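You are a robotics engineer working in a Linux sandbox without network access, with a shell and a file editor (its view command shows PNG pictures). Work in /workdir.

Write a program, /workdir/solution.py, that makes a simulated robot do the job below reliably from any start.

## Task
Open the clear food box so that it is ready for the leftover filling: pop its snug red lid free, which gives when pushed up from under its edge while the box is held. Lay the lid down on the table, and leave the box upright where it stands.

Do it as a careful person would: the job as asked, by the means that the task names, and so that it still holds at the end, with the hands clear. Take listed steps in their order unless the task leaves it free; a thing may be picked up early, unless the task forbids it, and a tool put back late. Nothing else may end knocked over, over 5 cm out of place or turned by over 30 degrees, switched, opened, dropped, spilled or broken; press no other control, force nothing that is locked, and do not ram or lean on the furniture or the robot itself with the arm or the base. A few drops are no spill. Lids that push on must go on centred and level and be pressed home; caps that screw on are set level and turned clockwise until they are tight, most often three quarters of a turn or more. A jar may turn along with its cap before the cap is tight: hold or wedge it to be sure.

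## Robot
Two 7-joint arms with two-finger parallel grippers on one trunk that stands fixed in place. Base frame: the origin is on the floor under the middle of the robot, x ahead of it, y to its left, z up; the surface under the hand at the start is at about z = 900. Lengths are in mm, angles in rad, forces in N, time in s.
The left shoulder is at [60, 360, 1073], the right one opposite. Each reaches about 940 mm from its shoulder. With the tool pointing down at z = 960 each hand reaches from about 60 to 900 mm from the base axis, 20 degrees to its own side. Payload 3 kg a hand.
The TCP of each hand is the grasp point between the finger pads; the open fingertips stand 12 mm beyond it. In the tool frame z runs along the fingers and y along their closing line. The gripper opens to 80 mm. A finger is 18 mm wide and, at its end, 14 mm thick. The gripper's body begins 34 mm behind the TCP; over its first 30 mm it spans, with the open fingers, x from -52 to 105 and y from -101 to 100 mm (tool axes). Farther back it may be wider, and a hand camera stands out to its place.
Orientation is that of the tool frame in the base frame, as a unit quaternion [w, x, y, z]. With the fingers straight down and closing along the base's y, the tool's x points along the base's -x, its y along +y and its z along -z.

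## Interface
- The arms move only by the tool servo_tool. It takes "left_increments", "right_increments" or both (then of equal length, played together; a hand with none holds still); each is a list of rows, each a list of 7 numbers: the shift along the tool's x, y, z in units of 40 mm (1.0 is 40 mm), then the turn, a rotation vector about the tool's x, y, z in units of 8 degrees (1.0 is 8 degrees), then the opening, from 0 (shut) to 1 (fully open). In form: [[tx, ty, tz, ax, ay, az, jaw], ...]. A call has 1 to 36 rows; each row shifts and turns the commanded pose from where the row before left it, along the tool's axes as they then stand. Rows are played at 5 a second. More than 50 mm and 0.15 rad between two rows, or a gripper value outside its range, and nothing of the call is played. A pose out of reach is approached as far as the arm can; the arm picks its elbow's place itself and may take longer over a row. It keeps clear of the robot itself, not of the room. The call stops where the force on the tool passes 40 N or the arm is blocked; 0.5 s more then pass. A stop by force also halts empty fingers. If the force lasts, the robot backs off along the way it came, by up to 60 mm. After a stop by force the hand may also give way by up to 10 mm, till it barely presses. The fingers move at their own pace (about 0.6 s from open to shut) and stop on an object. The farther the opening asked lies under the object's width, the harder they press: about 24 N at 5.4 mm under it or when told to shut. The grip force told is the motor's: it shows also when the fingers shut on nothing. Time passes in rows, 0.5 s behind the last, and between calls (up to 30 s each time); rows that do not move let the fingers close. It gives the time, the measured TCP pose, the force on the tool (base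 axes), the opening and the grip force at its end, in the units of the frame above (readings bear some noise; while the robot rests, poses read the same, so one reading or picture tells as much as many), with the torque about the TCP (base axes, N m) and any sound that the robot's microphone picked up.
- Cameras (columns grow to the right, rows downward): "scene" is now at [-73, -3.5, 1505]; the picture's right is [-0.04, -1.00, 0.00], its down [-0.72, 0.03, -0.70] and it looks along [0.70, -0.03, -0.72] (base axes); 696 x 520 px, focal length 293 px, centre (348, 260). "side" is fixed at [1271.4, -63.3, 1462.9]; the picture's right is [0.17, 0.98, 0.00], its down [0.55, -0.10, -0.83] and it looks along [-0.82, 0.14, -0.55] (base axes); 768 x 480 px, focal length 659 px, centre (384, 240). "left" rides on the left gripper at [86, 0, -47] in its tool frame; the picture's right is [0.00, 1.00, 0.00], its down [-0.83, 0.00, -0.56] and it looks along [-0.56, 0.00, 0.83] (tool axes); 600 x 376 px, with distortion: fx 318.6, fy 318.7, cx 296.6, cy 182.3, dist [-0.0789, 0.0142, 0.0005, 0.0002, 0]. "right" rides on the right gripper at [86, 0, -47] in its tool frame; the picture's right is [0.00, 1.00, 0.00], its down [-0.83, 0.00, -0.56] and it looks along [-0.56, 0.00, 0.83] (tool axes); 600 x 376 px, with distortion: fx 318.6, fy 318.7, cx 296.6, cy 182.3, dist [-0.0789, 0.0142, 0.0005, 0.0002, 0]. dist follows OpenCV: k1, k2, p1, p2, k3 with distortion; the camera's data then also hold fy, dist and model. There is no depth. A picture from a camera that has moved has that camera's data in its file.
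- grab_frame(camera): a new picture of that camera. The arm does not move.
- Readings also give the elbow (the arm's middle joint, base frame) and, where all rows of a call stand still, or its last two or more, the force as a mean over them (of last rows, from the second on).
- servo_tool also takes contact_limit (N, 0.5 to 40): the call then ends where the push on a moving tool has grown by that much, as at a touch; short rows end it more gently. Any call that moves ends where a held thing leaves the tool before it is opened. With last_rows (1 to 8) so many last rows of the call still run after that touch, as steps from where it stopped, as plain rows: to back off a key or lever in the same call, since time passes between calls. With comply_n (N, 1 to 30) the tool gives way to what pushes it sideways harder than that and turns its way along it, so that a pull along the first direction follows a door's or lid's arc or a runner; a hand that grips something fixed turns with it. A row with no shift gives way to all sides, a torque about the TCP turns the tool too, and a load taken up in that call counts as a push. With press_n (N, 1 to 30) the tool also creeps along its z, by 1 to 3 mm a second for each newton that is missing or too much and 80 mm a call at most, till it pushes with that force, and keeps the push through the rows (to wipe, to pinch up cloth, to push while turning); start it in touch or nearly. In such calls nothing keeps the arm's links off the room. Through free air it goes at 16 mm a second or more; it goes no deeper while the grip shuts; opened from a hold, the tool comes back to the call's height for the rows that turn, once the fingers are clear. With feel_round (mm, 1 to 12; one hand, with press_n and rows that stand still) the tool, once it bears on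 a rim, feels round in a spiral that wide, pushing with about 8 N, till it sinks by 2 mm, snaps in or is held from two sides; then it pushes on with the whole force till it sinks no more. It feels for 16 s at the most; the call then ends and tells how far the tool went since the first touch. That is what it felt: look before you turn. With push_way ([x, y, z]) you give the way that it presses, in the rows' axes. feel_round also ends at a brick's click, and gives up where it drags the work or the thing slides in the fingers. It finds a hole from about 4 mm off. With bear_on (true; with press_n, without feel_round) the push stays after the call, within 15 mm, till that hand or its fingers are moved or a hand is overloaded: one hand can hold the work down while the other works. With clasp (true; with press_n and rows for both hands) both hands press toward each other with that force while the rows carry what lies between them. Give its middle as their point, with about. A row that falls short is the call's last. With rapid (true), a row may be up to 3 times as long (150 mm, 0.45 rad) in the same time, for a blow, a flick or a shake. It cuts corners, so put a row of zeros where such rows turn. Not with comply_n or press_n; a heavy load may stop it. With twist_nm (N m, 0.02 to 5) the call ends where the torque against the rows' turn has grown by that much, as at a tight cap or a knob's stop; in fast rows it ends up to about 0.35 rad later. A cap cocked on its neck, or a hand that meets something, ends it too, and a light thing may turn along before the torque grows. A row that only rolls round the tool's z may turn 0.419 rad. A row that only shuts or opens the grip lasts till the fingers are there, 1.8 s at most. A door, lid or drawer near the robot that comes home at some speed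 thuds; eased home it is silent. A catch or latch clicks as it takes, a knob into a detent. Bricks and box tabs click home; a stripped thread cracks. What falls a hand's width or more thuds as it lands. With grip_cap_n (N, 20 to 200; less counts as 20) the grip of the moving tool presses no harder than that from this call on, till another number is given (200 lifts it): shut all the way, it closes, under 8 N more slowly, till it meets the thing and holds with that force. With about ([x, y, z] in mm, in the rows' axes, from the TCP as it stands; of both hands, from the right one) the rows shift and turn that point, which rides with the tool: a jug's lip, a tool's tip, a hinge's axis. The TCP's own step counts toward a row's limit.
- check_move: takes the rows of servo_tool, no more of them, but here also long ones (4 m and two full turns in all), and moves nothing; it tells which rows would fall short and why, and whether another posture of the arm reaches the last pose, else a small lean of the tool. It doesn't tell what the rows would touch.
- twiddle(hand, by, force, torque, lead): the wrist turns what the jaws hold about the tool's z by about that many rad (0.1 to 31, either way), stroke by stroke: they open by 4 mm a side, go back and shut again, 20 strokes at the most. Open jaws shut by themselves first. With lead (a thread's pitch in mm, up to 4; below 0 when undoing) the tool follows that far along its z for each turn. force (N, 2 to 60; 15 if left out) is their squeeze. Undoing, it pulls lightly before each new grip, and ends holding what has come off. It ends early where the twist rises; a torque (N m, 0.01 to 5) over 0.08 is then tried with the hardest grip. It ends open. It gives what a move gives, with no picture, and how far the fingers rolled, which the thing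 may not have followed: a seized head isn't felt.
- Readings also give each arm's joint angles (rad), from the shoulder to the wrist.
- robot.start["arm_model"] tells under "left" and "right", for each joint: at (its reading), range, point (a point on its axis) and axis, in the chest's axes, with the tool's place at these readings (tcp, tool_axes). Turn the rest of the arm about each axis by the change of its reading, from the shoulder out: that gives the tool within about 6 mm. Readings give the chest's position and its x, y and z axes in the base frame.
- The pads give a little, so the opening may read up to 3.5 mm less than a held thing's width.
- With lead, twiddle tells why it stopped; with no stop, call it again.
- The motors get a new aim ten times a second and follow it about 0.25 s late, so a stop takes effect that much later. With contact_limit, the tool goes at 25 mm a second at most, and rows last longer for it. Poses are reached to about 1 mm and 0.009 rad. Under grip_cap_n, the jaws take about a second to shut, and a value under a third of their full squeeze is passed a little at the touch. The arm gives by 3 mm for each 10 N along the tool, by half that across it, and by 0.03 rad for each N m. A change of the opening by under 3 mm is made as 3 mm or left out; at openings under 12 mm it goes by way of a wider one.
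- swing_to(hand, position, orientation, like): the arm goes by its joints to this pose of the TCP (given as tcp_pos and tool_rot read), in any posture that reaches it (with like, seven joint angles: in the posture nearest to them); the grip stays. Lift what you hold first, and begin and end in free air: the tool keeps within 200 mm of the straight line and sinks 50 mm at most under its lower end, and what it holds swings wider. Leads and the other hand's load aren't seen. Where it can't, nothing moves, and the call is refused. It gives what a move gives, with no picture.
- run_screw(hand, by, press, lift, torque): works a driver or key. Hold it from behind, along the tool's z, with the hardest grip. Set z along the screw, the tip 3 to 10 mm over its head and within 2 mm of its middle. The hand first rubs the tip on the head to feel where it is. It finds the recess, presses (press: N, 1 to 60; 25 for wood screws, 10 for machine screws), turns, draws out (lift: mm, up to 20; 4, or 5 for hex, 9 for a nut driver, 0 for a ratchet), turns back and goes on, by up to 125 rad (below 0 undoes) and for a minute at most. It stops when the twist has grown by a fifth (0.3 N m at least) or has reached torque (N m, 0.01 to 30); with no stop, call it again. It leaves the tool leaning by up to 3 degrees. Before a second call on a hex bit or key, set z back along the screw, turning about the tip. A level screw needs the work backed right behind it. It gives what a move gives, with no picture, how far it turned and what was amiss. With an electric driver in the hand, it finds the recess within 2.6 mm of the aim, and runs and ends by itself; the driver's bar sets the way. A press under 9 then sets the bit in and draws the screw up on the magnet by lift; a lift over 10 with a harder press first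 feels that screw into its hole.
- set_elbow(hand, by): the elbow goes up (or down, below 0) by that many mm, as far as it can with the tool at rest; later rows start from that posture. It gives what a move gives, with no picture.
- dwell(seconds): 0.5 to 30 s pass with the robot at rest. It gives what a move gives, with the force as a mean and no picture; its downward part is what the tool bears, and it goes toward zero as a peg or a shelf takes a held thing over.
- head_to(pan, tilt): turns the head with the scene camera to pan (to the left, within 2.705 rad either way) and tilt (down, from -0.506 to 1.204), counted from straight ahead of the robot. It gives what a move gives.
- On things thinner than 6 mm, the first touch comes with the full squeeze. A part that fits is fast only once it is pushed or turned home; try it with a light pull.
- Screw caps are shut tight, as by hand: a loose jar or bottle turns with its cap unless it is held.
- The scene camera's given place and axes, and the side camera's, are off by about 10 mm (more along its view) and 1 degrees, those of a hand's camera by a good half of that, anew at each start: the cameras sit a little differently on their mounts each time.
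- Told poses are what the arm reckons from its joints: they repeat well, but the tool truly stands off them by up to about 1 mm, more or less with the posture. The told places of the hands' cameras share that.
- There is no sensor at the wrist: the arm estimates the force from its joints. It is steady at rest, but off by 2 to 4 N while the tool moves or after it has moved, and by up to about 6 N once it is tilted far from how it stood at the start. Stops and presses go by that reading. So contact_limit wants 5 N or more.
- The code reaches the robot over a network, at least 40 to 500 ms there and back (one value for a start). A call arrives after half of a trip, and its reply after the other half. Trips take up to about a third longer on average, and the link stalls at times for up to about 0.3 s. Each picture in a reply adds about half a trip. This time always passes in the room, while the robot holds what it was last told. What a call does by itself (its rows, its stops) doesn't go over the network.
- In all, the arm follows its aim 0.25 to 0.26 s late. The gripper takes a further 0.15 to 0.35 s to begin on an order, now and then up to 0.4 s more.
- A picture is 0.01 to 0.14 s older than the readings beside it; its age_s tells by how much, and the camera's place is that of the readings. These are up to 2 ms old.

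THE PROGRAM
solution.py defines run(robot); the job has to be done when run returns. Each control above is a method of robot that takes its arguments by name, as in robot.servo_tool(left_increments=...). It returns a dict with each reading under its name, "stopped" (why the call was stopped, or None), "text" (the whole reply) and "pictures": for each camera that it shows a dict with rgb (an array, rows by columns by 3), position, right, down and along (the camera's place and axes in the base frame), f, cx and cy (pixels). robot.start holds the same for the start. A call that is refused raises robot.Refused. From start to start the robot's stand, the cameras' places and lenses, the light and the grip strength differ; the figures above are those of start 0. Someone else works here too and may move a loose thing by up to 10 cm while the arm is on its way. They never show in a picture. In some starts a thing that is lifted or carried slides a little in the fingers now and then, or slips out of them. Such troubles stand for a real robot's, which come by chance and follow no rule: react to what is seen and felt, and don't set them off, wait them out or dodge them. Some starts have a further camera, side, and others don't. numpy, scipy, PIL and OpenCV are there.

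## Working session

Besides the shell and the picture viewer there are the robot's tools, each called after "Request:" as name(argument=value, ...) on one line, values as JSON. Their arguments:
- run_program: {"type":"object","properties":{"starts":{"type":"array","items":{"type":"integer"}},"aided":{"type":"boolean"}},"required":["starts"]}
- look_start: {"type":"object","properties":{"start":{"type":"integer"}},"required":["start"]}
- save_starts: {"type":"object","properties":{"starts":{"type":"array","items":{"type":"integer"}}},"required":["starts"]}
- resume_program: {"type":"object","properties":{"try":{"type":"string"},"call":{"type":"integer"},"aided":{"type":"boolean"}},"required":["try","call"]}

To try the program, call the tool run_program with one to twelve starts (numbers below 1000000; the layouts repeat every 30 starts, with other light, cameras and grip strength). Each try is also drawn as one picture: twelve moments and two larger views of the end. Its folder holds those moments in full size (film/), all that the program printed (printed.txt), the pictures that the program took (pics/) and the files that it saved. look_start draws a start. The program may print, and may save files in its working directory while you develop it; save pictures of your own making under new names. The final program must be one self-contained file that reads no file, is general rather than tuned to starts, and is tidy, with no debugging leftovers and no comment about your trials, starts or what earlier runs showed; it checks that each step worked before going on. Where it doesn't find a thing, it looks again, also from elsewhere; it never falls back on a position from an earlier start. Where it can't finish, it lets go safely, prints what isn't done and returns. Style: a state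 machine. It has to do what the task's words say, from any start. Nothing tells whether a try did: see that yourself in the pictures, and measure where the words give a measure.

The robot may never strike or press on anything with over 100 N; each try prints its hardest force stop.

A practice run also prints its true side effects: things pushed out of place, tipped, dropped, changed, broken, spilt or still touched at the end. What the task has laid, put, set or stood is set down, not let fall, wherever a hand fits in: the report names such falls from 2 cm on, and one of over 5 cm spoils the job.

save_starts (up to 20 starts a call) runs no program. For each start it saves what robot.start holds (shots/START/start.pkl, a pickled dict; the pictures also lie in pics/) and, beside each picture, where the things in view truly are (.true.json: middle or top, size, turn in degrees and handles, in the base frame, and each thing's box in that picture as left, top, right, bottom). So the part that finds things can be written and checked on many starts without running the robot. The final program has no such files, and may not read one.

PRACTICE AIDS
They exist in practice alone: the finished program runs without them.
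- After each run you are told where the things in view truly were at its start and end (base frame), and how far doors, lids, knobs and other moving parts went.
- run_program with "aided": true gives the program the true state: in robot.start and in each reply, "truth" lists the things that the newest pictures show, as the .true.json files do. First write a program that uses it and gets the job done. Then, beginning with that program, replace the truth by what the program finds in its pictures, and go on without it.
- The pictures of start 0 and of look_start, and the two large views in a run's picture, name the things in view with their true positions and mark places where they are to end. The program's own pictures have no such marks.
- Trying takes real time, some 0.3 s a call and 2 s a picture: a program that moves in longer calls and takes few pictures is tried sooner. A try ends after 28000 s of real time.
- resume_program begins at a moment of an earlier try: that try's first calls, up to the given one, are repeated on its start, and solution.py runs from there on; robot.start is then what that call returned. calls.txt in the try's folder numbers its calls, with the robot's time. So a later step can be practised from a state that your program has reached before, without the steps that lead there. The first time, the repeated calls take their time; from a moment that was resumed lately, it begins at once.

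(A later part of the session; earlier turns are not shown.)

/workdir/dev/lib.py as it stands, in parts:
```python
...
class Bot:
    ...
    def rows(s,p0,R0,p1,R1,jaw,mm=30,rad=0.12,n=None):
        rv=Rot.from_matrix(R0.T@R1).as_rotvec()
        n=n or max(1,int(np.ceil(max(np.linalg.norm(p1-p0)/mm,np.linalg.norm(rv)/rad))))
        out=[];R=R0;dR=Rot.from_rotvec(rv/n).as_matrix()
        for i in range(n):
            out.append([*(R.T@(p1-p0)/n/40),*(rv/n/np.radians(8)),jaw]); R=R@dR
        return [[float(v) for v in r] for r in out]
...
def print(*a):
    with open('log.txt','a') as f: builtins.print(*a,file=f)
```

```bash
cd /workdir; cat > dev/vis0.py <<'E'
import numpy as np, cv2, pickle, glob
from scipy.spatial.transform import Rotation as Rot
from scipy.optimize import least_squares
def quat_mat(q): return Rot.from_quat([q[1],q[2],q[3],q[0]]).as_matrix()
def turn(v): return cv2.Rodrigues(np.asarray(v,float))[0]
RM=np.array([[0,1,0],[-0.827,0,-0.562],[-0.562,0,0.827]]).T; RM=Rot.from_matrix(RM).as_matrix(); TM=np.array([86.,0,-47])
def lens(c,Q):
    z=np.maximum(Q[...,2],5); x=Q[...,0]/z; y=Q[...,1]/z
    k1,k2,p1,p2,k3=c['dist']; r2=x*x+y*y; g=1+k1*r2+k2*r2**2+k3*r2**3
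    x,y=x*g+2*p1*x*y+p2*(r2+2*x*x), y*g+p1*(r2+2*y*y)+2*p2*x*y
    return np.stack([c['cx']+c['f']*x,c['cy']+c['fy']*y],-1)
def tool2cam(P,m): return (P-TM-m[:3])@(RM@turn(m[3:]))
def samp(img,uv): return cv2.remap(img,uv[...,0].astype('f4'),uv[...,1].astype('f4'),cv2.INTER_LINEAR,borderMode=cv2.BORDER_REPLICATE)
def redness(im): return (im[...,0]-2*im[...,1]+im[...,2])/(im[...,0]+20)
def load(pref='013'):
    out={}
    for f in sorted(glob.glob(f'/workdir/runs/{pref}_*/data.pkl')):
        out[f.split('/')[-2]]={d['tag']:d for d in pickle.load(open(f,'rb'))}
    return out
E
cat > /tmp/m.py <<'E'
import sys; sys.path.insert(0,'/workdir/dev')
from vis0 import *
D=load(); rows=[]
for k in list(D)[:8]:
    r=[]
    for t in('H110','survey','P25'):
        im=D[k][t]['pic']['rgb']; f=redness(im.astype('f4'))
        r+= [cv2.resize(im,(300,188)),cv2.resize(cv2.applyColorMap(np.clip(f*300+30,0,255).astype('u1'),cv2.COLORMAP_JET)[...,::-1],(300,188))]
    rows.append(np.hstack(r))
cv2.imwrite('/tmp/a.png',np.vstack(rows)[...,::-1])
E
python /tmp/m.py
```

```text
(no output)
```

View /tmp/a.png

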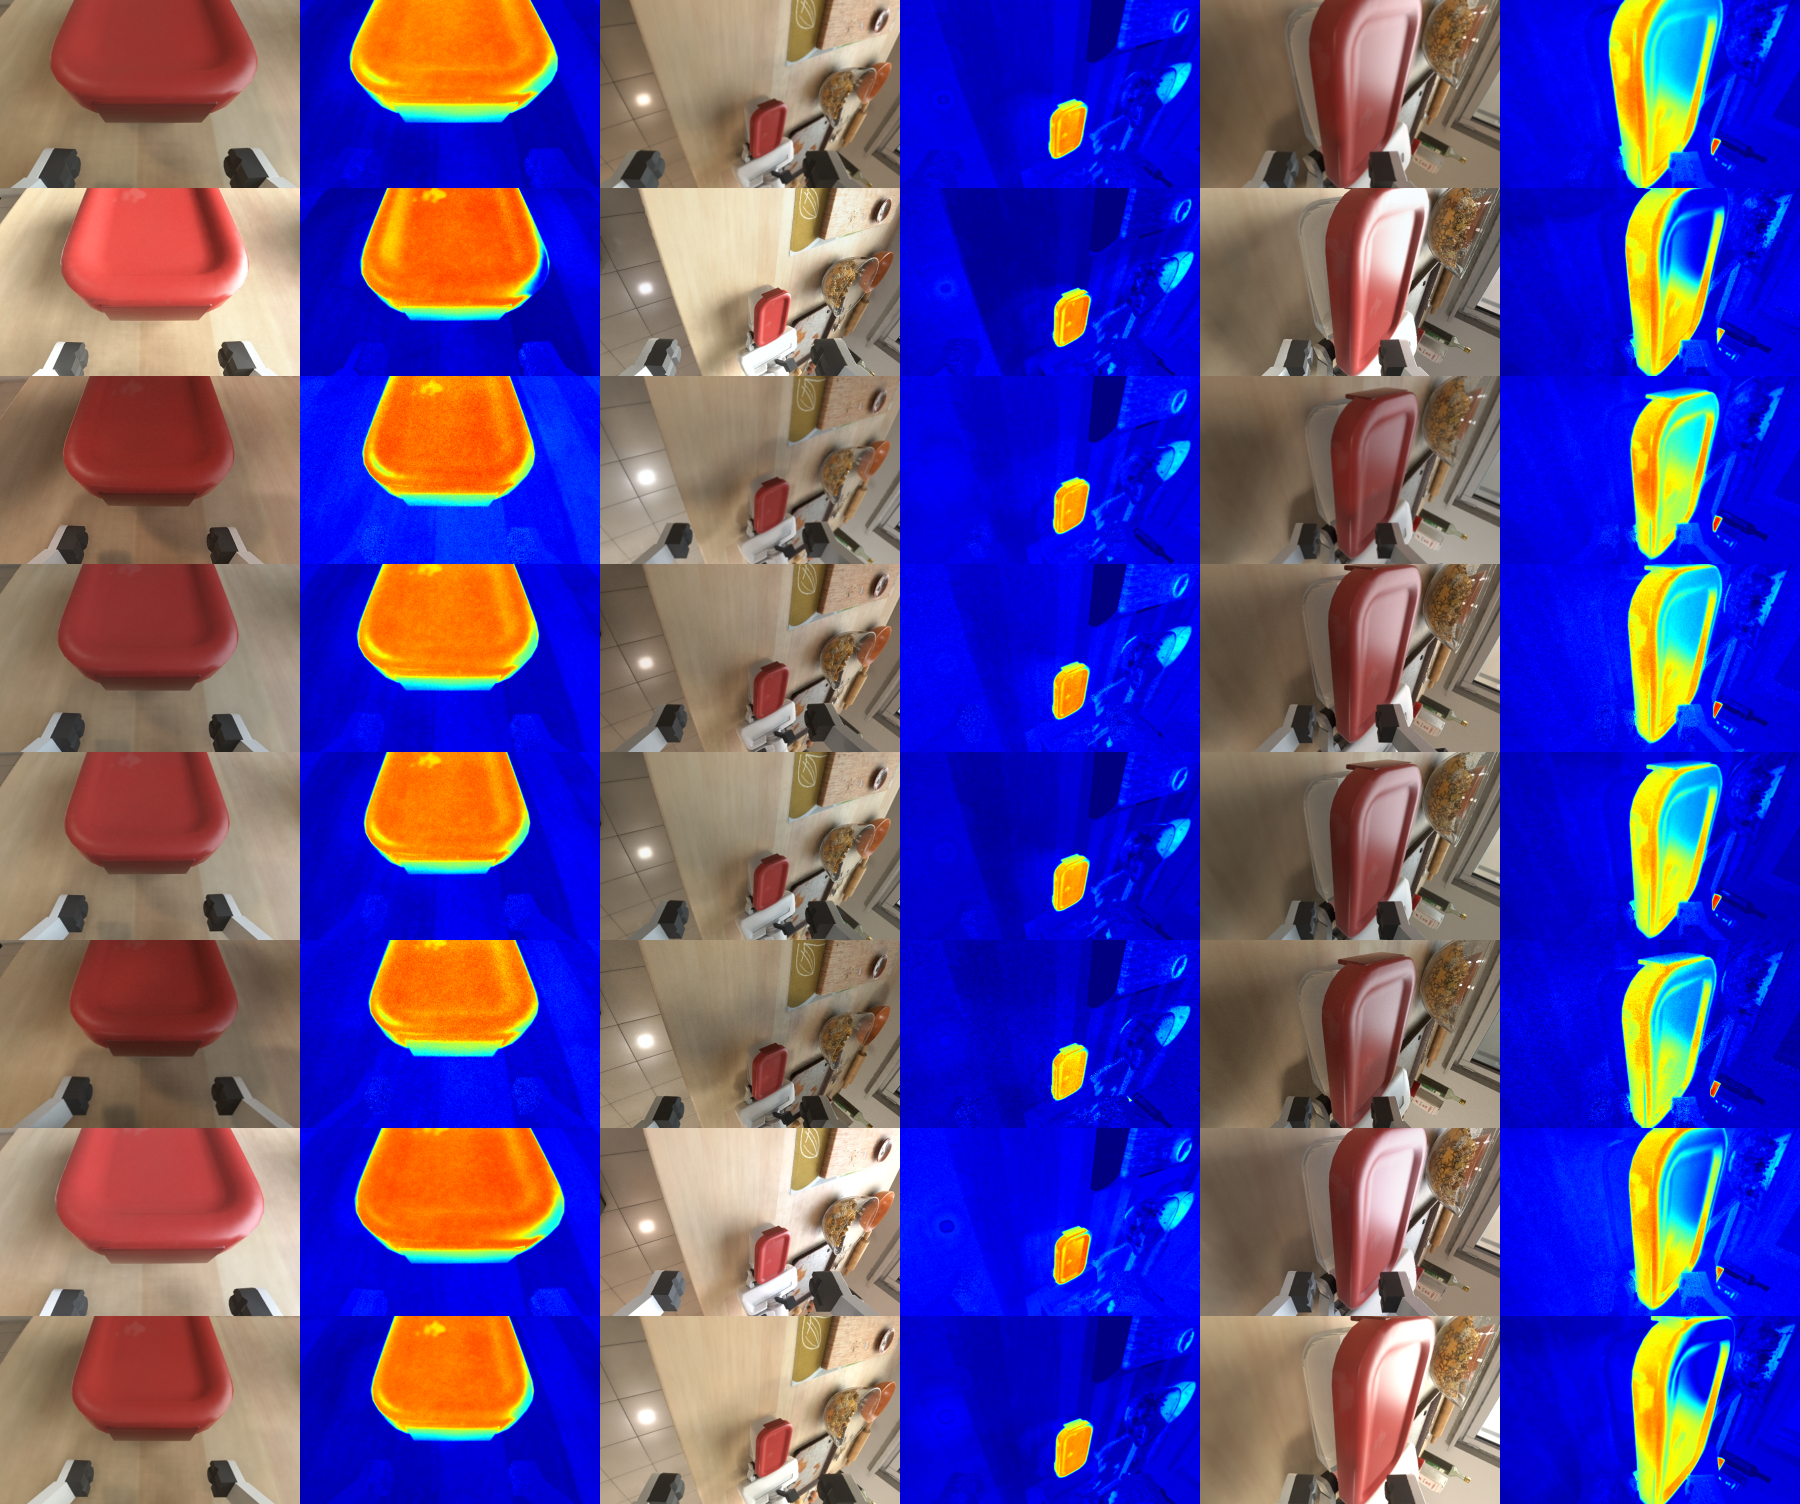

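```bash
cd /workdir; cat >> dev/vis0.py <<'E'

# shape: a,b,R,z0,z1,fillet_u,fillet_z,taper, flap half width, flap y0,y1, flap z0,z1
SH=np.array([85,49,24,51,68,4,4,0, 23.5,85,87,42,63.])
FG=np.array([9,9.0, 9,11.5])  # line A: x, y-offset; line B: x, z
def lid_parts(s):
    a,b,R,z0,z1,fu,fz,tp,fw,y0,y1,f0,f1=s
    t=np.radians(np.linspace(0,90,7)); rings=[]
    prof=[(0,z0)]+[(tp+fu*(1-np.cos(q)),z1-fz+fz*np.sin(q)) for q in np.radians([0,22.5,45,67.5,90])]
    for u,z in prof:
        for sx,sy in((1,1),(-1,1),(-1,-1),(1,-1)):
            rings.append(np.c_[sx*(b-R+(R-u)*np.cos(t)),sy*(a-R+(R-u)*np.sin(t)),0*t+z])
    fl=np.array([[x,y,z] for x in(-fw,fw) for y in(y0,y1) for z in(f0,f1)])
    return [np.vstack(rings),fl,fl*[1,-1,1]]
def outline(c,parts,tocam,step=6):
    hulls=[];off=0;I=[];J=[];T=[];K=[]
    V=np.vstack(parts); Q=tocam(V); N=(Q[:,:2]/np.maximum(Q[:,2:],5)*c['f']).astype('f4')
    for k,p in enumerate(parts):
        h=cv2.convexHull(N[off:off+len(p)],returnPoints=False)[:,0]+off; off+=len(p); hulls.append(h)
        j=np.roll(h,-1); L=np.minimum(np.linalg.norm(N[j]-N[h],axis=1),900); cum=np.r_[0,np.cumsum(L)]
        s=np.arange(step/2,cum[-1],step); e=np.searchsorted(cum,s)-1; t=(s-cum[e])/L[e]
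        za,zb=Q[h[e],2],Q[j[e],2]; t=t*za/(t*za+(1-t)*zb)
        I+=[h[e]];J+=[j[e]];T+=[t];K+=[0*e+k]
    I,J,T,K=map(np.concatenate,(I,J,T,K))
    q=Q[I]*(1-T[:,None])+Q[J]*T[:,None]; n=q[:,:2]/np.maximum(q[:,2:],5)*c['f']
    keep=np.array([all(cv2.pointPolygonTest(N[h],(float(x),float(y)),True)<-2 for m,h in enumerate(hulls) if m!=k) for (x,y),k in zip(n,K)])
    uv=lens(c,q); tg=lens(c,q+0.01*(Q[J]-Q[I]))-uv; tg/=np.linalg.norm(tg,axis=1)[:,None]+1e-12
    nr=np.c_[tg[:,1],-tg[:,0]]
    H,W=c['rgb'].shape[:2]
    keep&=(uv>4).all(1)&(uv[:,0]<W-5)&(uv[:,1]<H-5)&(np.abs(n)<1.4*c['f']).all(1)
    return I[keep],J[keep],T[keep],uv[keep],nr[keep]
def profiles(img,uv,nr,reach):
    s=np.arange(-reach-2,reach+2.1,0.5); tg=nr[:,::-1]*[1,-1]
    return s[4:-4],sum(samp(img,uv[:,None]+s[None,:,None]*nr[:,None]+k*tg[:,None]) for k in(-1.5,0,1.5))/3
def peak(s,sc):
    k=np.clip(sc.argmax(1),1,len(s)-2); r=np.arange(len(k)); a,b,c=sc[r,k-1],sc[r,k],sc[r,k+1]
    ok=(b>=a)&(b>=c); return s[k]+0.25*(a-c)/np.minimum(a-2*b+c,-1e-6)*ok,np.where(ok,b,0)
def lid_edges(img,uv,nr,reach):
    s,p=profiles(img,uv,nr,reach); f=redness(p)
    g=np.linalg.norm(p[:,6:-2]-p[:,2:-6],axis=2)
    o,b=peak(s,g); k=np.clip(np.round((o-s[0])*2).astype(int),0,len(s)-1); r=np.arange(len(k))
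    ok=(b>10)&(f[r,k]-f[r,k+8]>0.08)&(f[r,k+8]<0.3)
    return uv+o[:,None]*nr,ok
def finger_pts(w,g):
    P=[];D=[]
    for s in(-1,1):
        for z in np.linspace(-6,8.5,12): P.append([g[0],s*(w/2+g[1]),z]); D.append([0,s,0])
        for y in np.linspace(2.5,7,8): P.append([g[2],s*(w/2+y),g[3]]); D.append([0,0,1])
    P=np.array(P);D=np.array(D,float); return P,D,np.cross([1.,0,0],D)
def finger_norm(c,P,D,Tg,m):
    uv=lens(c,tool2cam(P,m)); t=lens(c,tool2cam(P+Tg,m))-uv; n=t[:,::-1]*[1,-1]/np.linalg.norm(t,axis=1)[:,None]
    n*=np.sign(((lens(c,tool2cam(P+D,m))-uv)*n).sum(1))[:,None]; return uv,n
def finger_search(c,w,g):
    P,D,Tg=finger_pts(w,g); uv,n=finger_norm(c,P,D,Tg,np.zeros(6))
    L=cv2.GaussianBlur(np.log(c['rgb'].astype('f4').mean(2)+10),(0,0),1.2)
    G=np.stack(np.meshgrid(np.arange(-16,16.1,.8),np.arange(-18,18.1,.8),np.arange(-24,24.1,1.5)),-1).reshape(-1,3)
    uv=lens(c,tool2cam(P,np.zeros(6))[None]-G[:,None]).astype('f4')
    sc=[]
    for a in range(0,len(G),20000):
        u=uv[a:a+20000]; d=np.clip(samp(L,u+3*n)-samp(L,u-3*n),-.5,.7)*(u[...,1]<372); sc.append(d.sum(1))
    sc=np.concatenate(sc); k=sc.argmax(); return np.r_[RM@G[k],0,0,0],sc[k]
def finger_edges(c,w,g,m,reach=3):
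    P,D,Tg=finger_pts(w,g); uv,n=finger_norm(c,P,D,Tg,m)
    s,p=profiles(c['rgb'].astype('f4').mean(2),uv,n,reach)
    o,b=peak(s,p[:,6:-2]-p[:,2:-6]); ok=(b>8)&(uv[:,1]<370)
    return np.flatnonzero(ok),(uv+o[:,None]*n)[ok],n[ok]
E
cat > /tmp/m.py <<'E'
import sys,time; sys.path.insert(0,'/workdir/dev')
from vis0 import *
D=load(); ims=[];M={}
for k in D:
    for t in('H170','H140','H110','survey','P110','P25'):
        d=D[k][t]; h=d['cam']; c=d['pic']; w=d['after'][h+'_opening']; t0=time.time()
        m,sc=finger_search(c,w,FG); M[k,t]=m
        print(t,np.round(m[:3],1),round(sc,1),end=' | ')
        if t in('H140','P110'):
            i,px,n=finger_edges(c,w,FG,m,4); im=cv2.resize(c['rgb'][240:],None,fx=1.5,fy=1.5)
            for p in px: cv2.circle(im,(int((p[0]+.5)*1.5),int((p[1]-240+.5)*1.5)),1,(0,255,0),-1)
            ims.append(im)
    print(round(time.time()-t0,2))
pickle.dump(M,open('/tmp/M.pkl','wb'))
cv2.imwrite('/tmp/a.png',np.vstack([np.hstack(ims[i:i+2]) for i in range(0,16,2)])[...,::-1])
E
python /tmp/m.py
```

```text
H170 [-10.7  -2.4  10.8] 25.8 | H140 [-10.7  -2.4  10.8] 25.7 | H110 [-10.7  -2.4  10.8] 25.6 | survey [-7.1  8.8  9.7] 22.8 | P110 [-6.5  8.8  4.6] 19.7 | P25 [-7.1  8.8  9.7] 21.7 | 0.21
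H170 [-0.4 -3.2  7. ] 25.3 | H140 [-0.4 -3.2  7. ] 25.7 | H110 [-0.4 -3.2  7. ] 25.9 | survey [-2.6  1.6  7.3] 20.5 | P110 [-2.7  1.6  1.8] 18.3 | P25 [-1.7  1.6  6.1] 21.4 | 0.21
H170 [6.  0.8 0.4] 25.5 | H140 [6.  0.8 0.4] 25.6 | H110 [6.  0.8 0.4] 25.4 | survey [12.6  0.8 -7.8] 25.4 | P110 [12.1  0.8 -9.9] 21.4 | P25 [13.2  0.8 -7.3] 22.3 | 0.2
H170 [1.5 1.6 2.8] 26.1 | H140 [1.5 1.6 2.8] 26.1 | H110 [1.5 1.6 2.8] 26.2 | survey [ 1.5  2.4 -4.4] 24.3 | P110 [ 1.5  2.4 -4.4] 22.2 | P25 [ 2.2  1.6 -3.9] 21.3 | 0.2
H170 [ 5.9  1.6 -5.1] 26.0 | H140 [ 5.9  1.6 -5.1] 26.0 | H110 [ 5.9  1.6 -5.1] 25.9 | survey [ 6.2  1.6 -1.2] 24.5 | P110 [ 6.5  0.8 -4.6] 21.2 | P25 [ 7.7  0.8 -2. ] 23.0 | 0.35
H170 [ 0.2 -2.4 -5.3] 25.9 | H140 [ 0.2 -2.4 -5.3] 25.8 | H110 [ 0.2 -2.4 -5.3] 26.0 | survey [12.5  4.8 -0.6] 24.9 | P110 [10.1  4.   1.4] 25.0 | P25 [11.6  4.8  0.7] 24.1 | 0.2
H170 [-5.5 -5.6 14.4] 21.9 | H140 [-5.5 -5.6 14.4] 22.1 | H110 [-5.5 -5.6 14.4] 22.0 | survey [-1.8  1.6  0.6] 23.5 | P110 [-0.8  0.8 -2.4] 21.4 | P25 [-1.8  0.8  0.6] 22.2 | 0.19
H170 [ 8.  -1.6 -5.4] 26.0 | H140 [ 8.  -1.6 -5.4] 26.0 | H110 [ 8.  -1.6 -5.4] 26.1 | survey [-1.4 -1.6  9.9] 25.0 | P110 [-1.4 -1.6  9.9] 24.3 | P25 [-1.4 -1.6  9.9] 22.3 | 0.21
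H170 [-0.   0.8  3.6] 25.9 | H140 [-0.   0.8  3.6] 25.8 | H110 [-0.   0.8  3.6] 26.0 | survey [ 1.5 -2.4  2.8] 23.7 | P110 [ 1.8 -2.4 -0.6] 20.0 | P25 [ 1.5 -2.4  2.8] 22.8 | 0.2
H170 [-0.9 -6.4  4.8] 25.9 | H140 [-0.9 -6.4  4.8] 25.9 | H110 [-0.9 -6.4  4.8] 26.0 | survey [ 3.  -1.6  2. ] 21.3 | P110 [ 2.1 -1.6  3.3] 19.1 | P25 [ 3.  -0.8  2. ] 22.7 | 0.25
H170 [ 3.   3.2 -5.2] 26.3 | H140 [ 3.   3.2 -5.2] 26.3 | H110 [ 3.   3.2 -5.2] 25.8 | survey [ 2.2 -1.6 -3.9] 24.3 | P110 [ 3.  -1.6 -5.2] 22.9 | P25 [ 3.7 -1.6 -4.7] 21.3 | 0.25
H170 [ 1.2 -1.6 11.7] 21.5 | H140 [ 1.2 -1.6 11.7] 22.1 | H110 [ 1.2 -1.6 11.7] 22.0 | survey [-2.5  4.   0.1] 24.9 | P110 [-2.3  4.  -1.6] 21.8 | P25 [-3.3  4.8  1.4] 22.4 | 0.19
```

View /tmp/a.png

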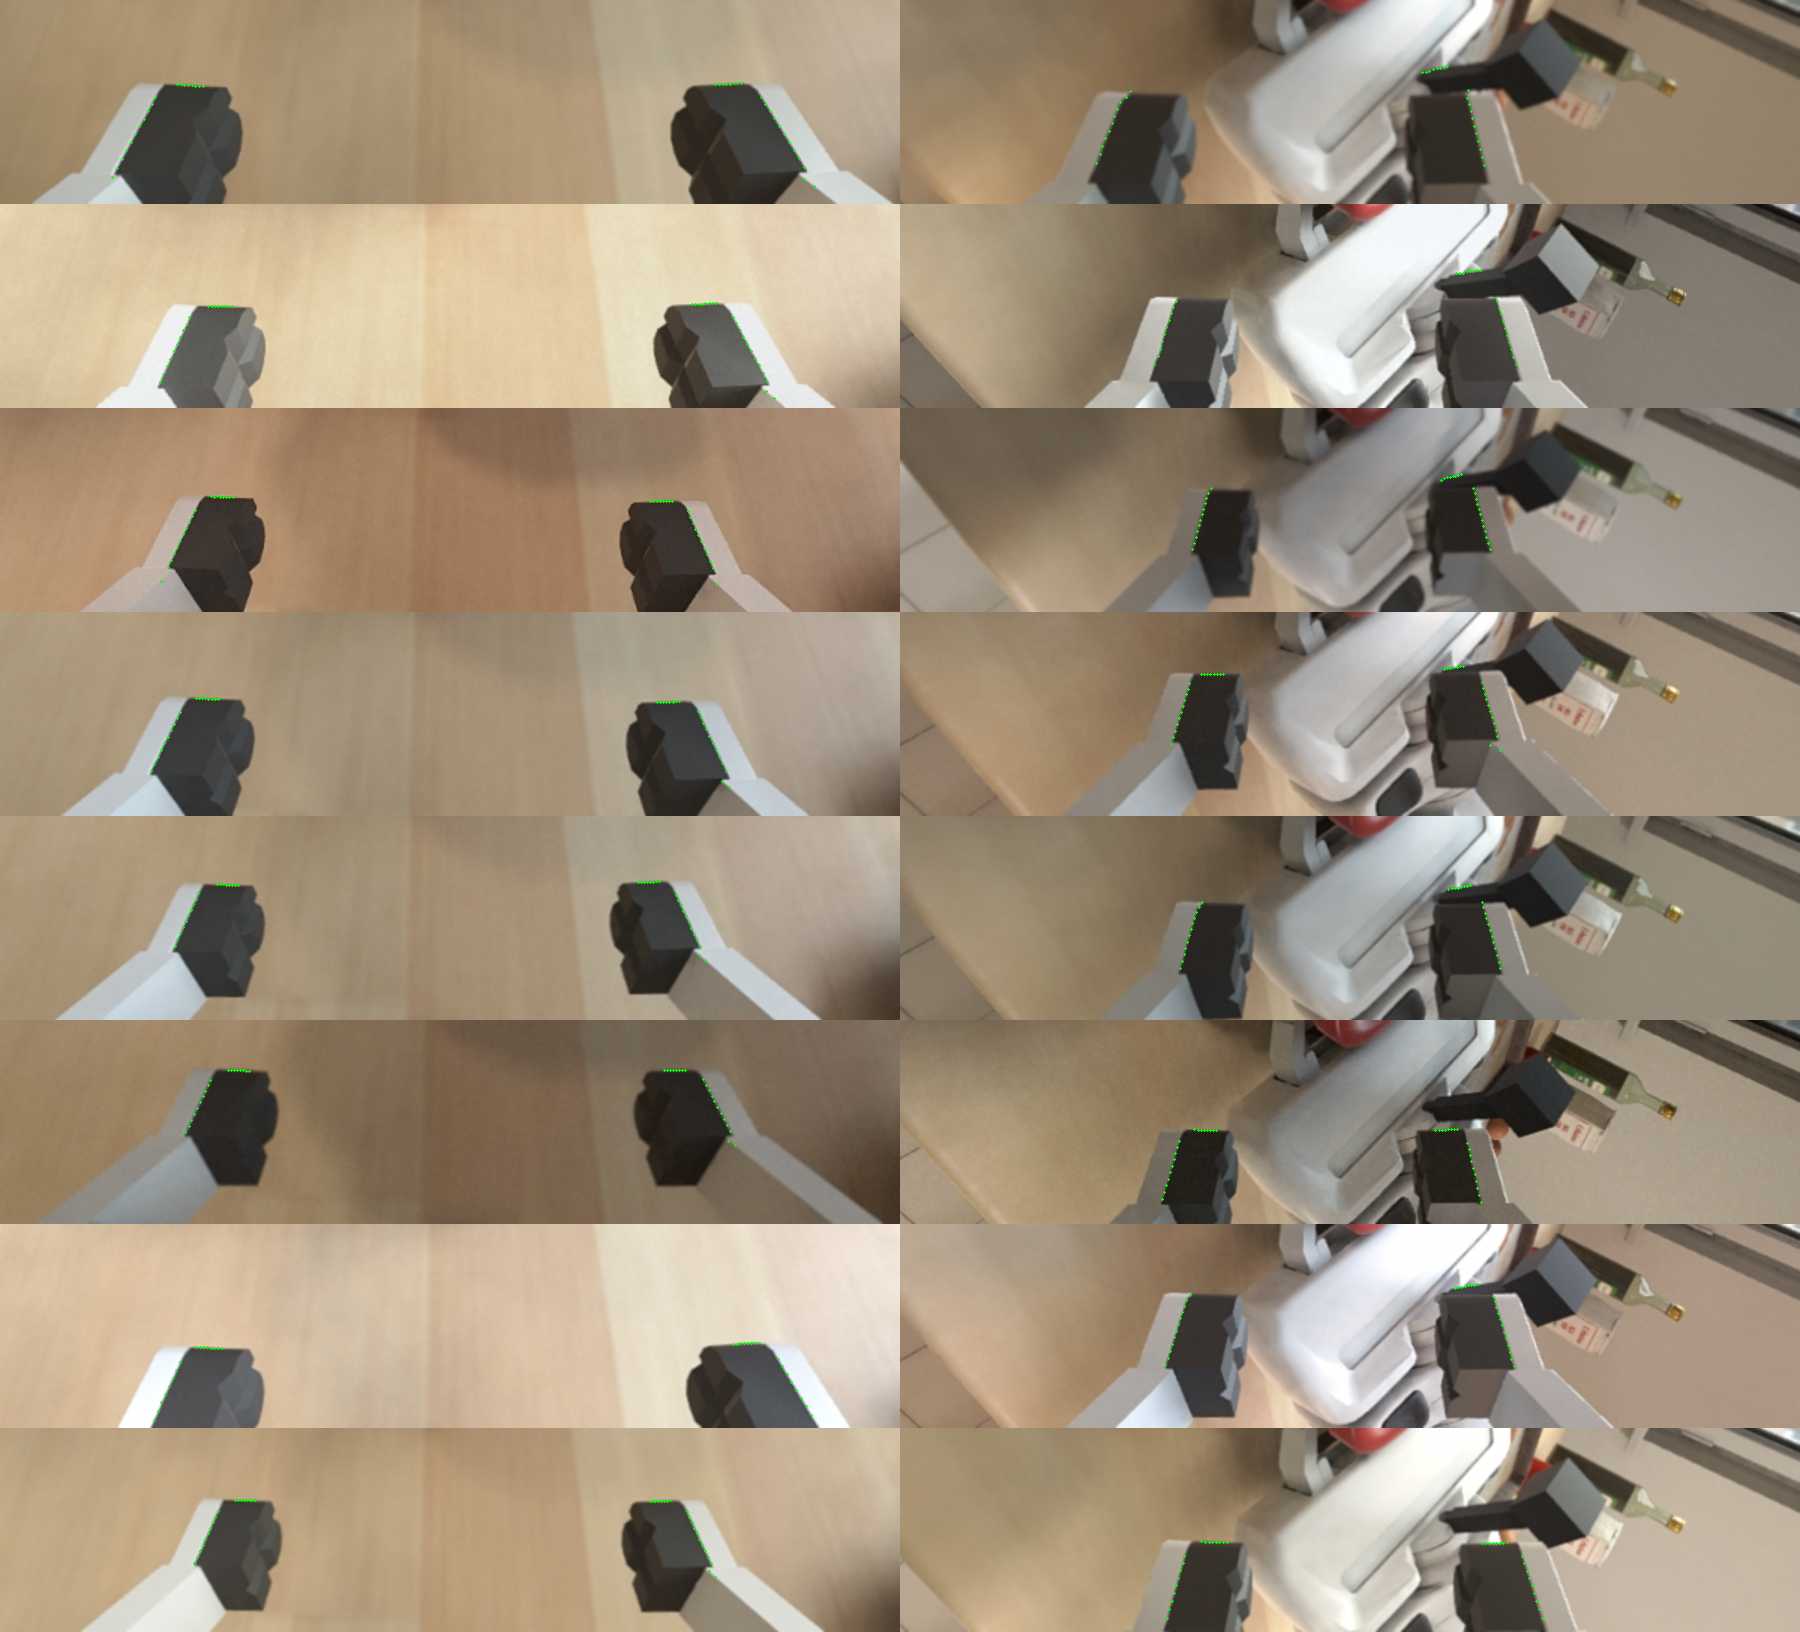

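```bash
cd /workdir; cat > dev/globalfit.py <<'E'
import sys,time; sys.path.insert(0,'/workdir/dev')
from vis0 import *
np.set_printoptions(suppress=True,linewidth=200,precision=2)
D=load(); M=pickle.load(open('/tmp/M.pkl','rb'))
G=np.r_[SH,FG]; G0=G.copy(); GS=np.r_[2,2,4,1,1,3,3,2,2,.3,2,2,2, .3,2,.3,2]
B=[]
for k in D:
    tr=[t for t in D[k]['scene']['read']['truth'] if t['name'] in('lid','food box')][0]; c0=np.array([*tr['centre'][:2],900.])
    for h,tags in(('right',('H170','H140','H110')),('left',('survey','P110','P25'))):
        V=[dict(c=D[k][t]['pic'],img=D[k][t]['pic']['rgb'].astype('f4'),R=quat_mat(D[k][t]['after'][h+'_tool_rot']),p=np.array(D[k][t]['after'][h+'_tcp_pos']),w=round(D[k][t]['after'][h+'_opening']),tag=t) for t in tags]
        x=np.zeros(10+18); x[:6]=M[k,tags[0]]; B.append(dict(k=k,h=h,V=V,x=x,c0=c0))
SG=np.r_[7,7,7,.012,.012,.012, .8,.8,.8,.006, np.tile([.35,.35,.35,.002,.002,.002],3)]
def tocam(b,v,x):
    V=b['V'][v]; s=x[10+6*v:16+6*v]; Rl=turn([0,0,x[9]])
    return lambda P: tool2cam((P@Rl.T+b['c0']+x[6:9]-V['p']-s[:3])@(V['R']@turn(s[3:])),x[:6])
def measure(b,reach):
    parts=lid_parts(G[:13])
    for v,V in enumerate(b['V']):
        I,J,T,uv,nr=outline(V['c'],parts,tocam(b,v,b['x']))
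        px,ok=lid_edges(V['img'],uv,nr,reach); V['m']=(I[ok],J[ok],T[ok,None],px[ok],nr[ok]); V['n']=len(ok)
        V['f']=finger_edges(V['c'],V['w'],G[13:],b['x'][:6],3)
def res(b,x,G):
    P=np.vstack(lid_parts(G[:13])); r=[]
    for v,V in enumerate(b['V']):
        I,J,T,px,nr=V['m']; r.append(((lens(V['c'],tocam(b,v,x)(P[I]*(1-T)+P[J]*T))-px)*nr).sum(1))
        i,px,nr=V['f']; r.append(((lens(V['c'],tool2cam(finger_pts(V['w'],G[13:])[0][i],x[:6]))-px)*nr).sum(1))
    return np.concatenate(r)
for it,(reach,cs) in enumerate([(12,6),(10,4),(6,2),(4,1.5),(3,1),(3,.7),(3,.6),(3,.6)]):
  for b in B: measure(b,reach)
  for sub in range(2):
    S=np.diag(1/GS**2); s=-(G-G0)/GS**2; al=[]
    for b in B:
        r=res(b,b['x'],G); al.append(r); w=1/(1+(r/cs)**2)/1.0**2
        Jx=np.stack([(res(b,b['x']+e*1e-2,G)-r)/1e-2/e.max() for e in np.diag(SG)],1)
        Jg=np.stack([(res(b,b['x'],G+e*1e-2)-r)/1e-2 for e in np.eye(len(G))],1)
        A=Jx.T@(w[:,None]*Jx)+np.diag(1/SG**2); C=Jx.T@(w[:,None]*Jg); a=-Jx.T@(w*r)-b['x']/SG**2
        b['t']=(A,C,a); S+=Jg.T@(w[:,None]*Jg)-C.T@np.linalg.solve(A,C); s+=-Jg.T@(w*r)-C.T@np.linalg.solve(A,a)
    dG=np.linalg.solve(S,s)*(it>1); G=G+dG
    for b in B: A,C,a=b['t']; b['x']=b['x']+np.linalg.solve(A,a-C@dG)
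  r=np.concatenate(al); print(it,len(r),np.median(abs(r)).round(2),(abs(r)<1).mean().round(2),G)
print(np.sqrt(np.diag(np.linalg.inv(S))))
for b in B: print(b['k'],b['h'],b['x'][:3],np.degrees(b['x'][3:6]),b['x'][6:9],np.degrees(b['x'][9]).round(2))
pickle.dump((G,[(b['k'],b['h'],b['x']) for b in B]),open('/tmp/G.pkl','wb'))
ims=[]
for b in B[:2]+B[2:4]:
    for v,V in enumerate(b['V']):
        im=V['c']['rgb'].copy(); P=np.vstack(lid_parts(G[:13])); I,J,T,px,nr=V['m']
        e=((lens(V['c'],tocam(b,v,b['x'])(P[I]*(1-T)+P[J]*T))-px)*nr).sum(1)
        for p,n,q in zip(px,nr,e):
            cv2.line(im,tuple(np.round(p).astype(int)),tuple(np.round(p-10*q*n).astype(int)),(0,255,0) if abs(q)<1 else (0,0,255),1)
        ims.append(im)
cv2.imwrite('/tmp/a.png',np.vstack([np.hstack(ims[i:i+3]) for i in range(0,12,3)])[...,::-1])
E
time python dev/globalfit.py
```

```text
0 8836 0.49 0.73 [85.  49.  24.  51.  68.   4.   4.   0.  23.5 85.  87.  42.  63.   9.   9.   9.  11.5]
1 9331 0.62 0.7 [85.  49.  24.  51.  68.   4.   4.   0.  23.5 85.  87.  42.  63.   9.   9.   9.  11.5]
2 9390 0.24 0.88 [85.25 48.14 29.12 51.74 65.89  0.64 -0.09 -0.23 24.18 83.6  85.96 42.52 60.53  8.74  9.42  8.95  9.13]
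3 9768 0.19 0.93 [85.77 48.12 30.18 51.59 68.16  4.    2.6  -0.3  24.12 83.56 85.91 42.56 63.04  8.56  9.42  8.92  9.22]
4 9413 0.16 0.93 [85.24 48.17 29.57 51.31 66.88  2.53  1.03 -0.28 24.32 83.19 85.49 42.16 62.83  8.78  9.42  8.94  9.58]
5 9517 0.14 0.92 [85.32 48.26 29.71 51.3  67.31  5.96  1.48 -0.25 24.32 83.32 85.57 42.15 63.    8.78  9.42  8.95  9.49]
6 9493 0.14 0.93 [85.32 48.32 29.73 51.27 67.71  9.41  2.03 -0.24 24.32 83.47 85.6  42.15 63.    8.8   9.43  8.95  9.44]
7 9515 0.14 0.93 [85.35 48.35 29.78 51.28 67.73  8.79  2.15 -0.24 24.31 83.62 85.63 42.16 62.99  8.79  9.43  8.95  9.36]
[0.11 0.06 0.13 0.23 0.36 1.86 0.32 0.04 0.05 0.14 0.11 0.26 2.   0.19 0.04 0.3  0.32]
013_start19 right [-11.37  -3.04   7.65] [ 1.04  0.44 -0.07] [-0.17  0.22 -0.13] 0.01
013_start19 left [-6.73  7.74  7.09] [0.24 0.72 0.15] [ 0.26  0.2  -1.24] -0.15
013_start22 right [-0.9  -2.89  3.84] [0.79 0.03 0.17] [-0.05 -0.93  0.14] 0.11
013_start22 left [-1.89  1.68  3.36] [0.45 0.15 0.26] [ 0.73 -0.25 -0.68] 0.06
013_start23 right [ 6.02  0.62 -2.22] [ 0.23 -0.15 -0.51] [ 0.08 -0.06  1.19] -0.15
013_start23 left [11.63  0.81 -9.53] [0.36 0.17 0.27] [-0.01 -0.14 -0.09] 0.13
013_start24 right [1.91 1.15 1.37] [-0.39 -0.11 -0.26] [0.19 0.09 0.95] -0.04
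013_start24 left [ 2.39  1.53 -6.11] [-0.28  0.33  0.27] [-0.22 -0.19 -0.37] 0.22
013_start25 right [ 5.38  1.22 -6.29] [-0.41  0.43  0.3 ] [0.19 0.17 0.79] -0.02
013_start25 left [ 6.59  0.15 -4.4 ] [ 0.47  0.35 -0.28] [-0.04 -0.46 -0.16] 0.13
013_start26 right [-0.52 -1.95 -6.66] [-0.08 -0.23  0.  ] [ 0.19 -0.01 -0.01] -0.05
013_start26 left [11.47  3.93 -1.75] [0.12 0.47 0.16] [-0.94  0.07 -0.27] 0.23
013_start3 right [-4.87 -5.45 10.99] [ 0.67 -0.07  0.29] [-0.05 -0.18  0.23] -0.08
013_start3 left [-1.4   0.91 -1.78] [0.14 0.09 0.08] [ 1.24 -0.32 -0.99] 0.04
013_start4 right [ 7.37 -0.73 -7.22] [-0.05 -0.39 -0.01] [ 0.16 -0.02  0.7 ] 0.07
013_start4 left [-1.34 -1.56  6.32] [ 0.86 -0.02 -0.18] [-0.17 -0.83 -0.85] -0.01
013_start5 right [-0.46  1.09  1.56] [-0.03  0.08  0.27] [ 0.11 -0.35 -0.29] 0.03
013_start5 left [ 1.36 -3.93  0.72] [ 0.23  0.66 -0.55] [-0.51  0.43  0.91] -0.04
013_start6 right [-0.62 -5.53  3.17] [-0.35 -0.27  0.28] [ 0.05 -0.18  0.46] 0.02
013_start6 left [ 2.76 -0.99 -0.08] [0.14 0.   0.18] [ 0.38 -0.27 -0.93] -0.2
013_start7 right [ 3.21  2.87 -6.35] [-0.29  0.01  0.08] [0.23 0.05 0.72] -0.08
013_start7 left [ 2.22 -0.48 -6.61] [ 0.4  -0.61  0.09] [ 0.09 -0.33 -0.34] 0.14
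013_start8 right [ 0.8  -1.01  9.86] [ 0.23 -0.25 -0.04] [ 0.06 -0.53  0.42] -0.03
013_start8 left [-2.33  3.49 -0.89] [-0.38  0.39 -0.23] [-0.77 -0.32 -0.13] 0.26
real	0m25.881s
user	0m25.730s
sys	0m0.296s
```

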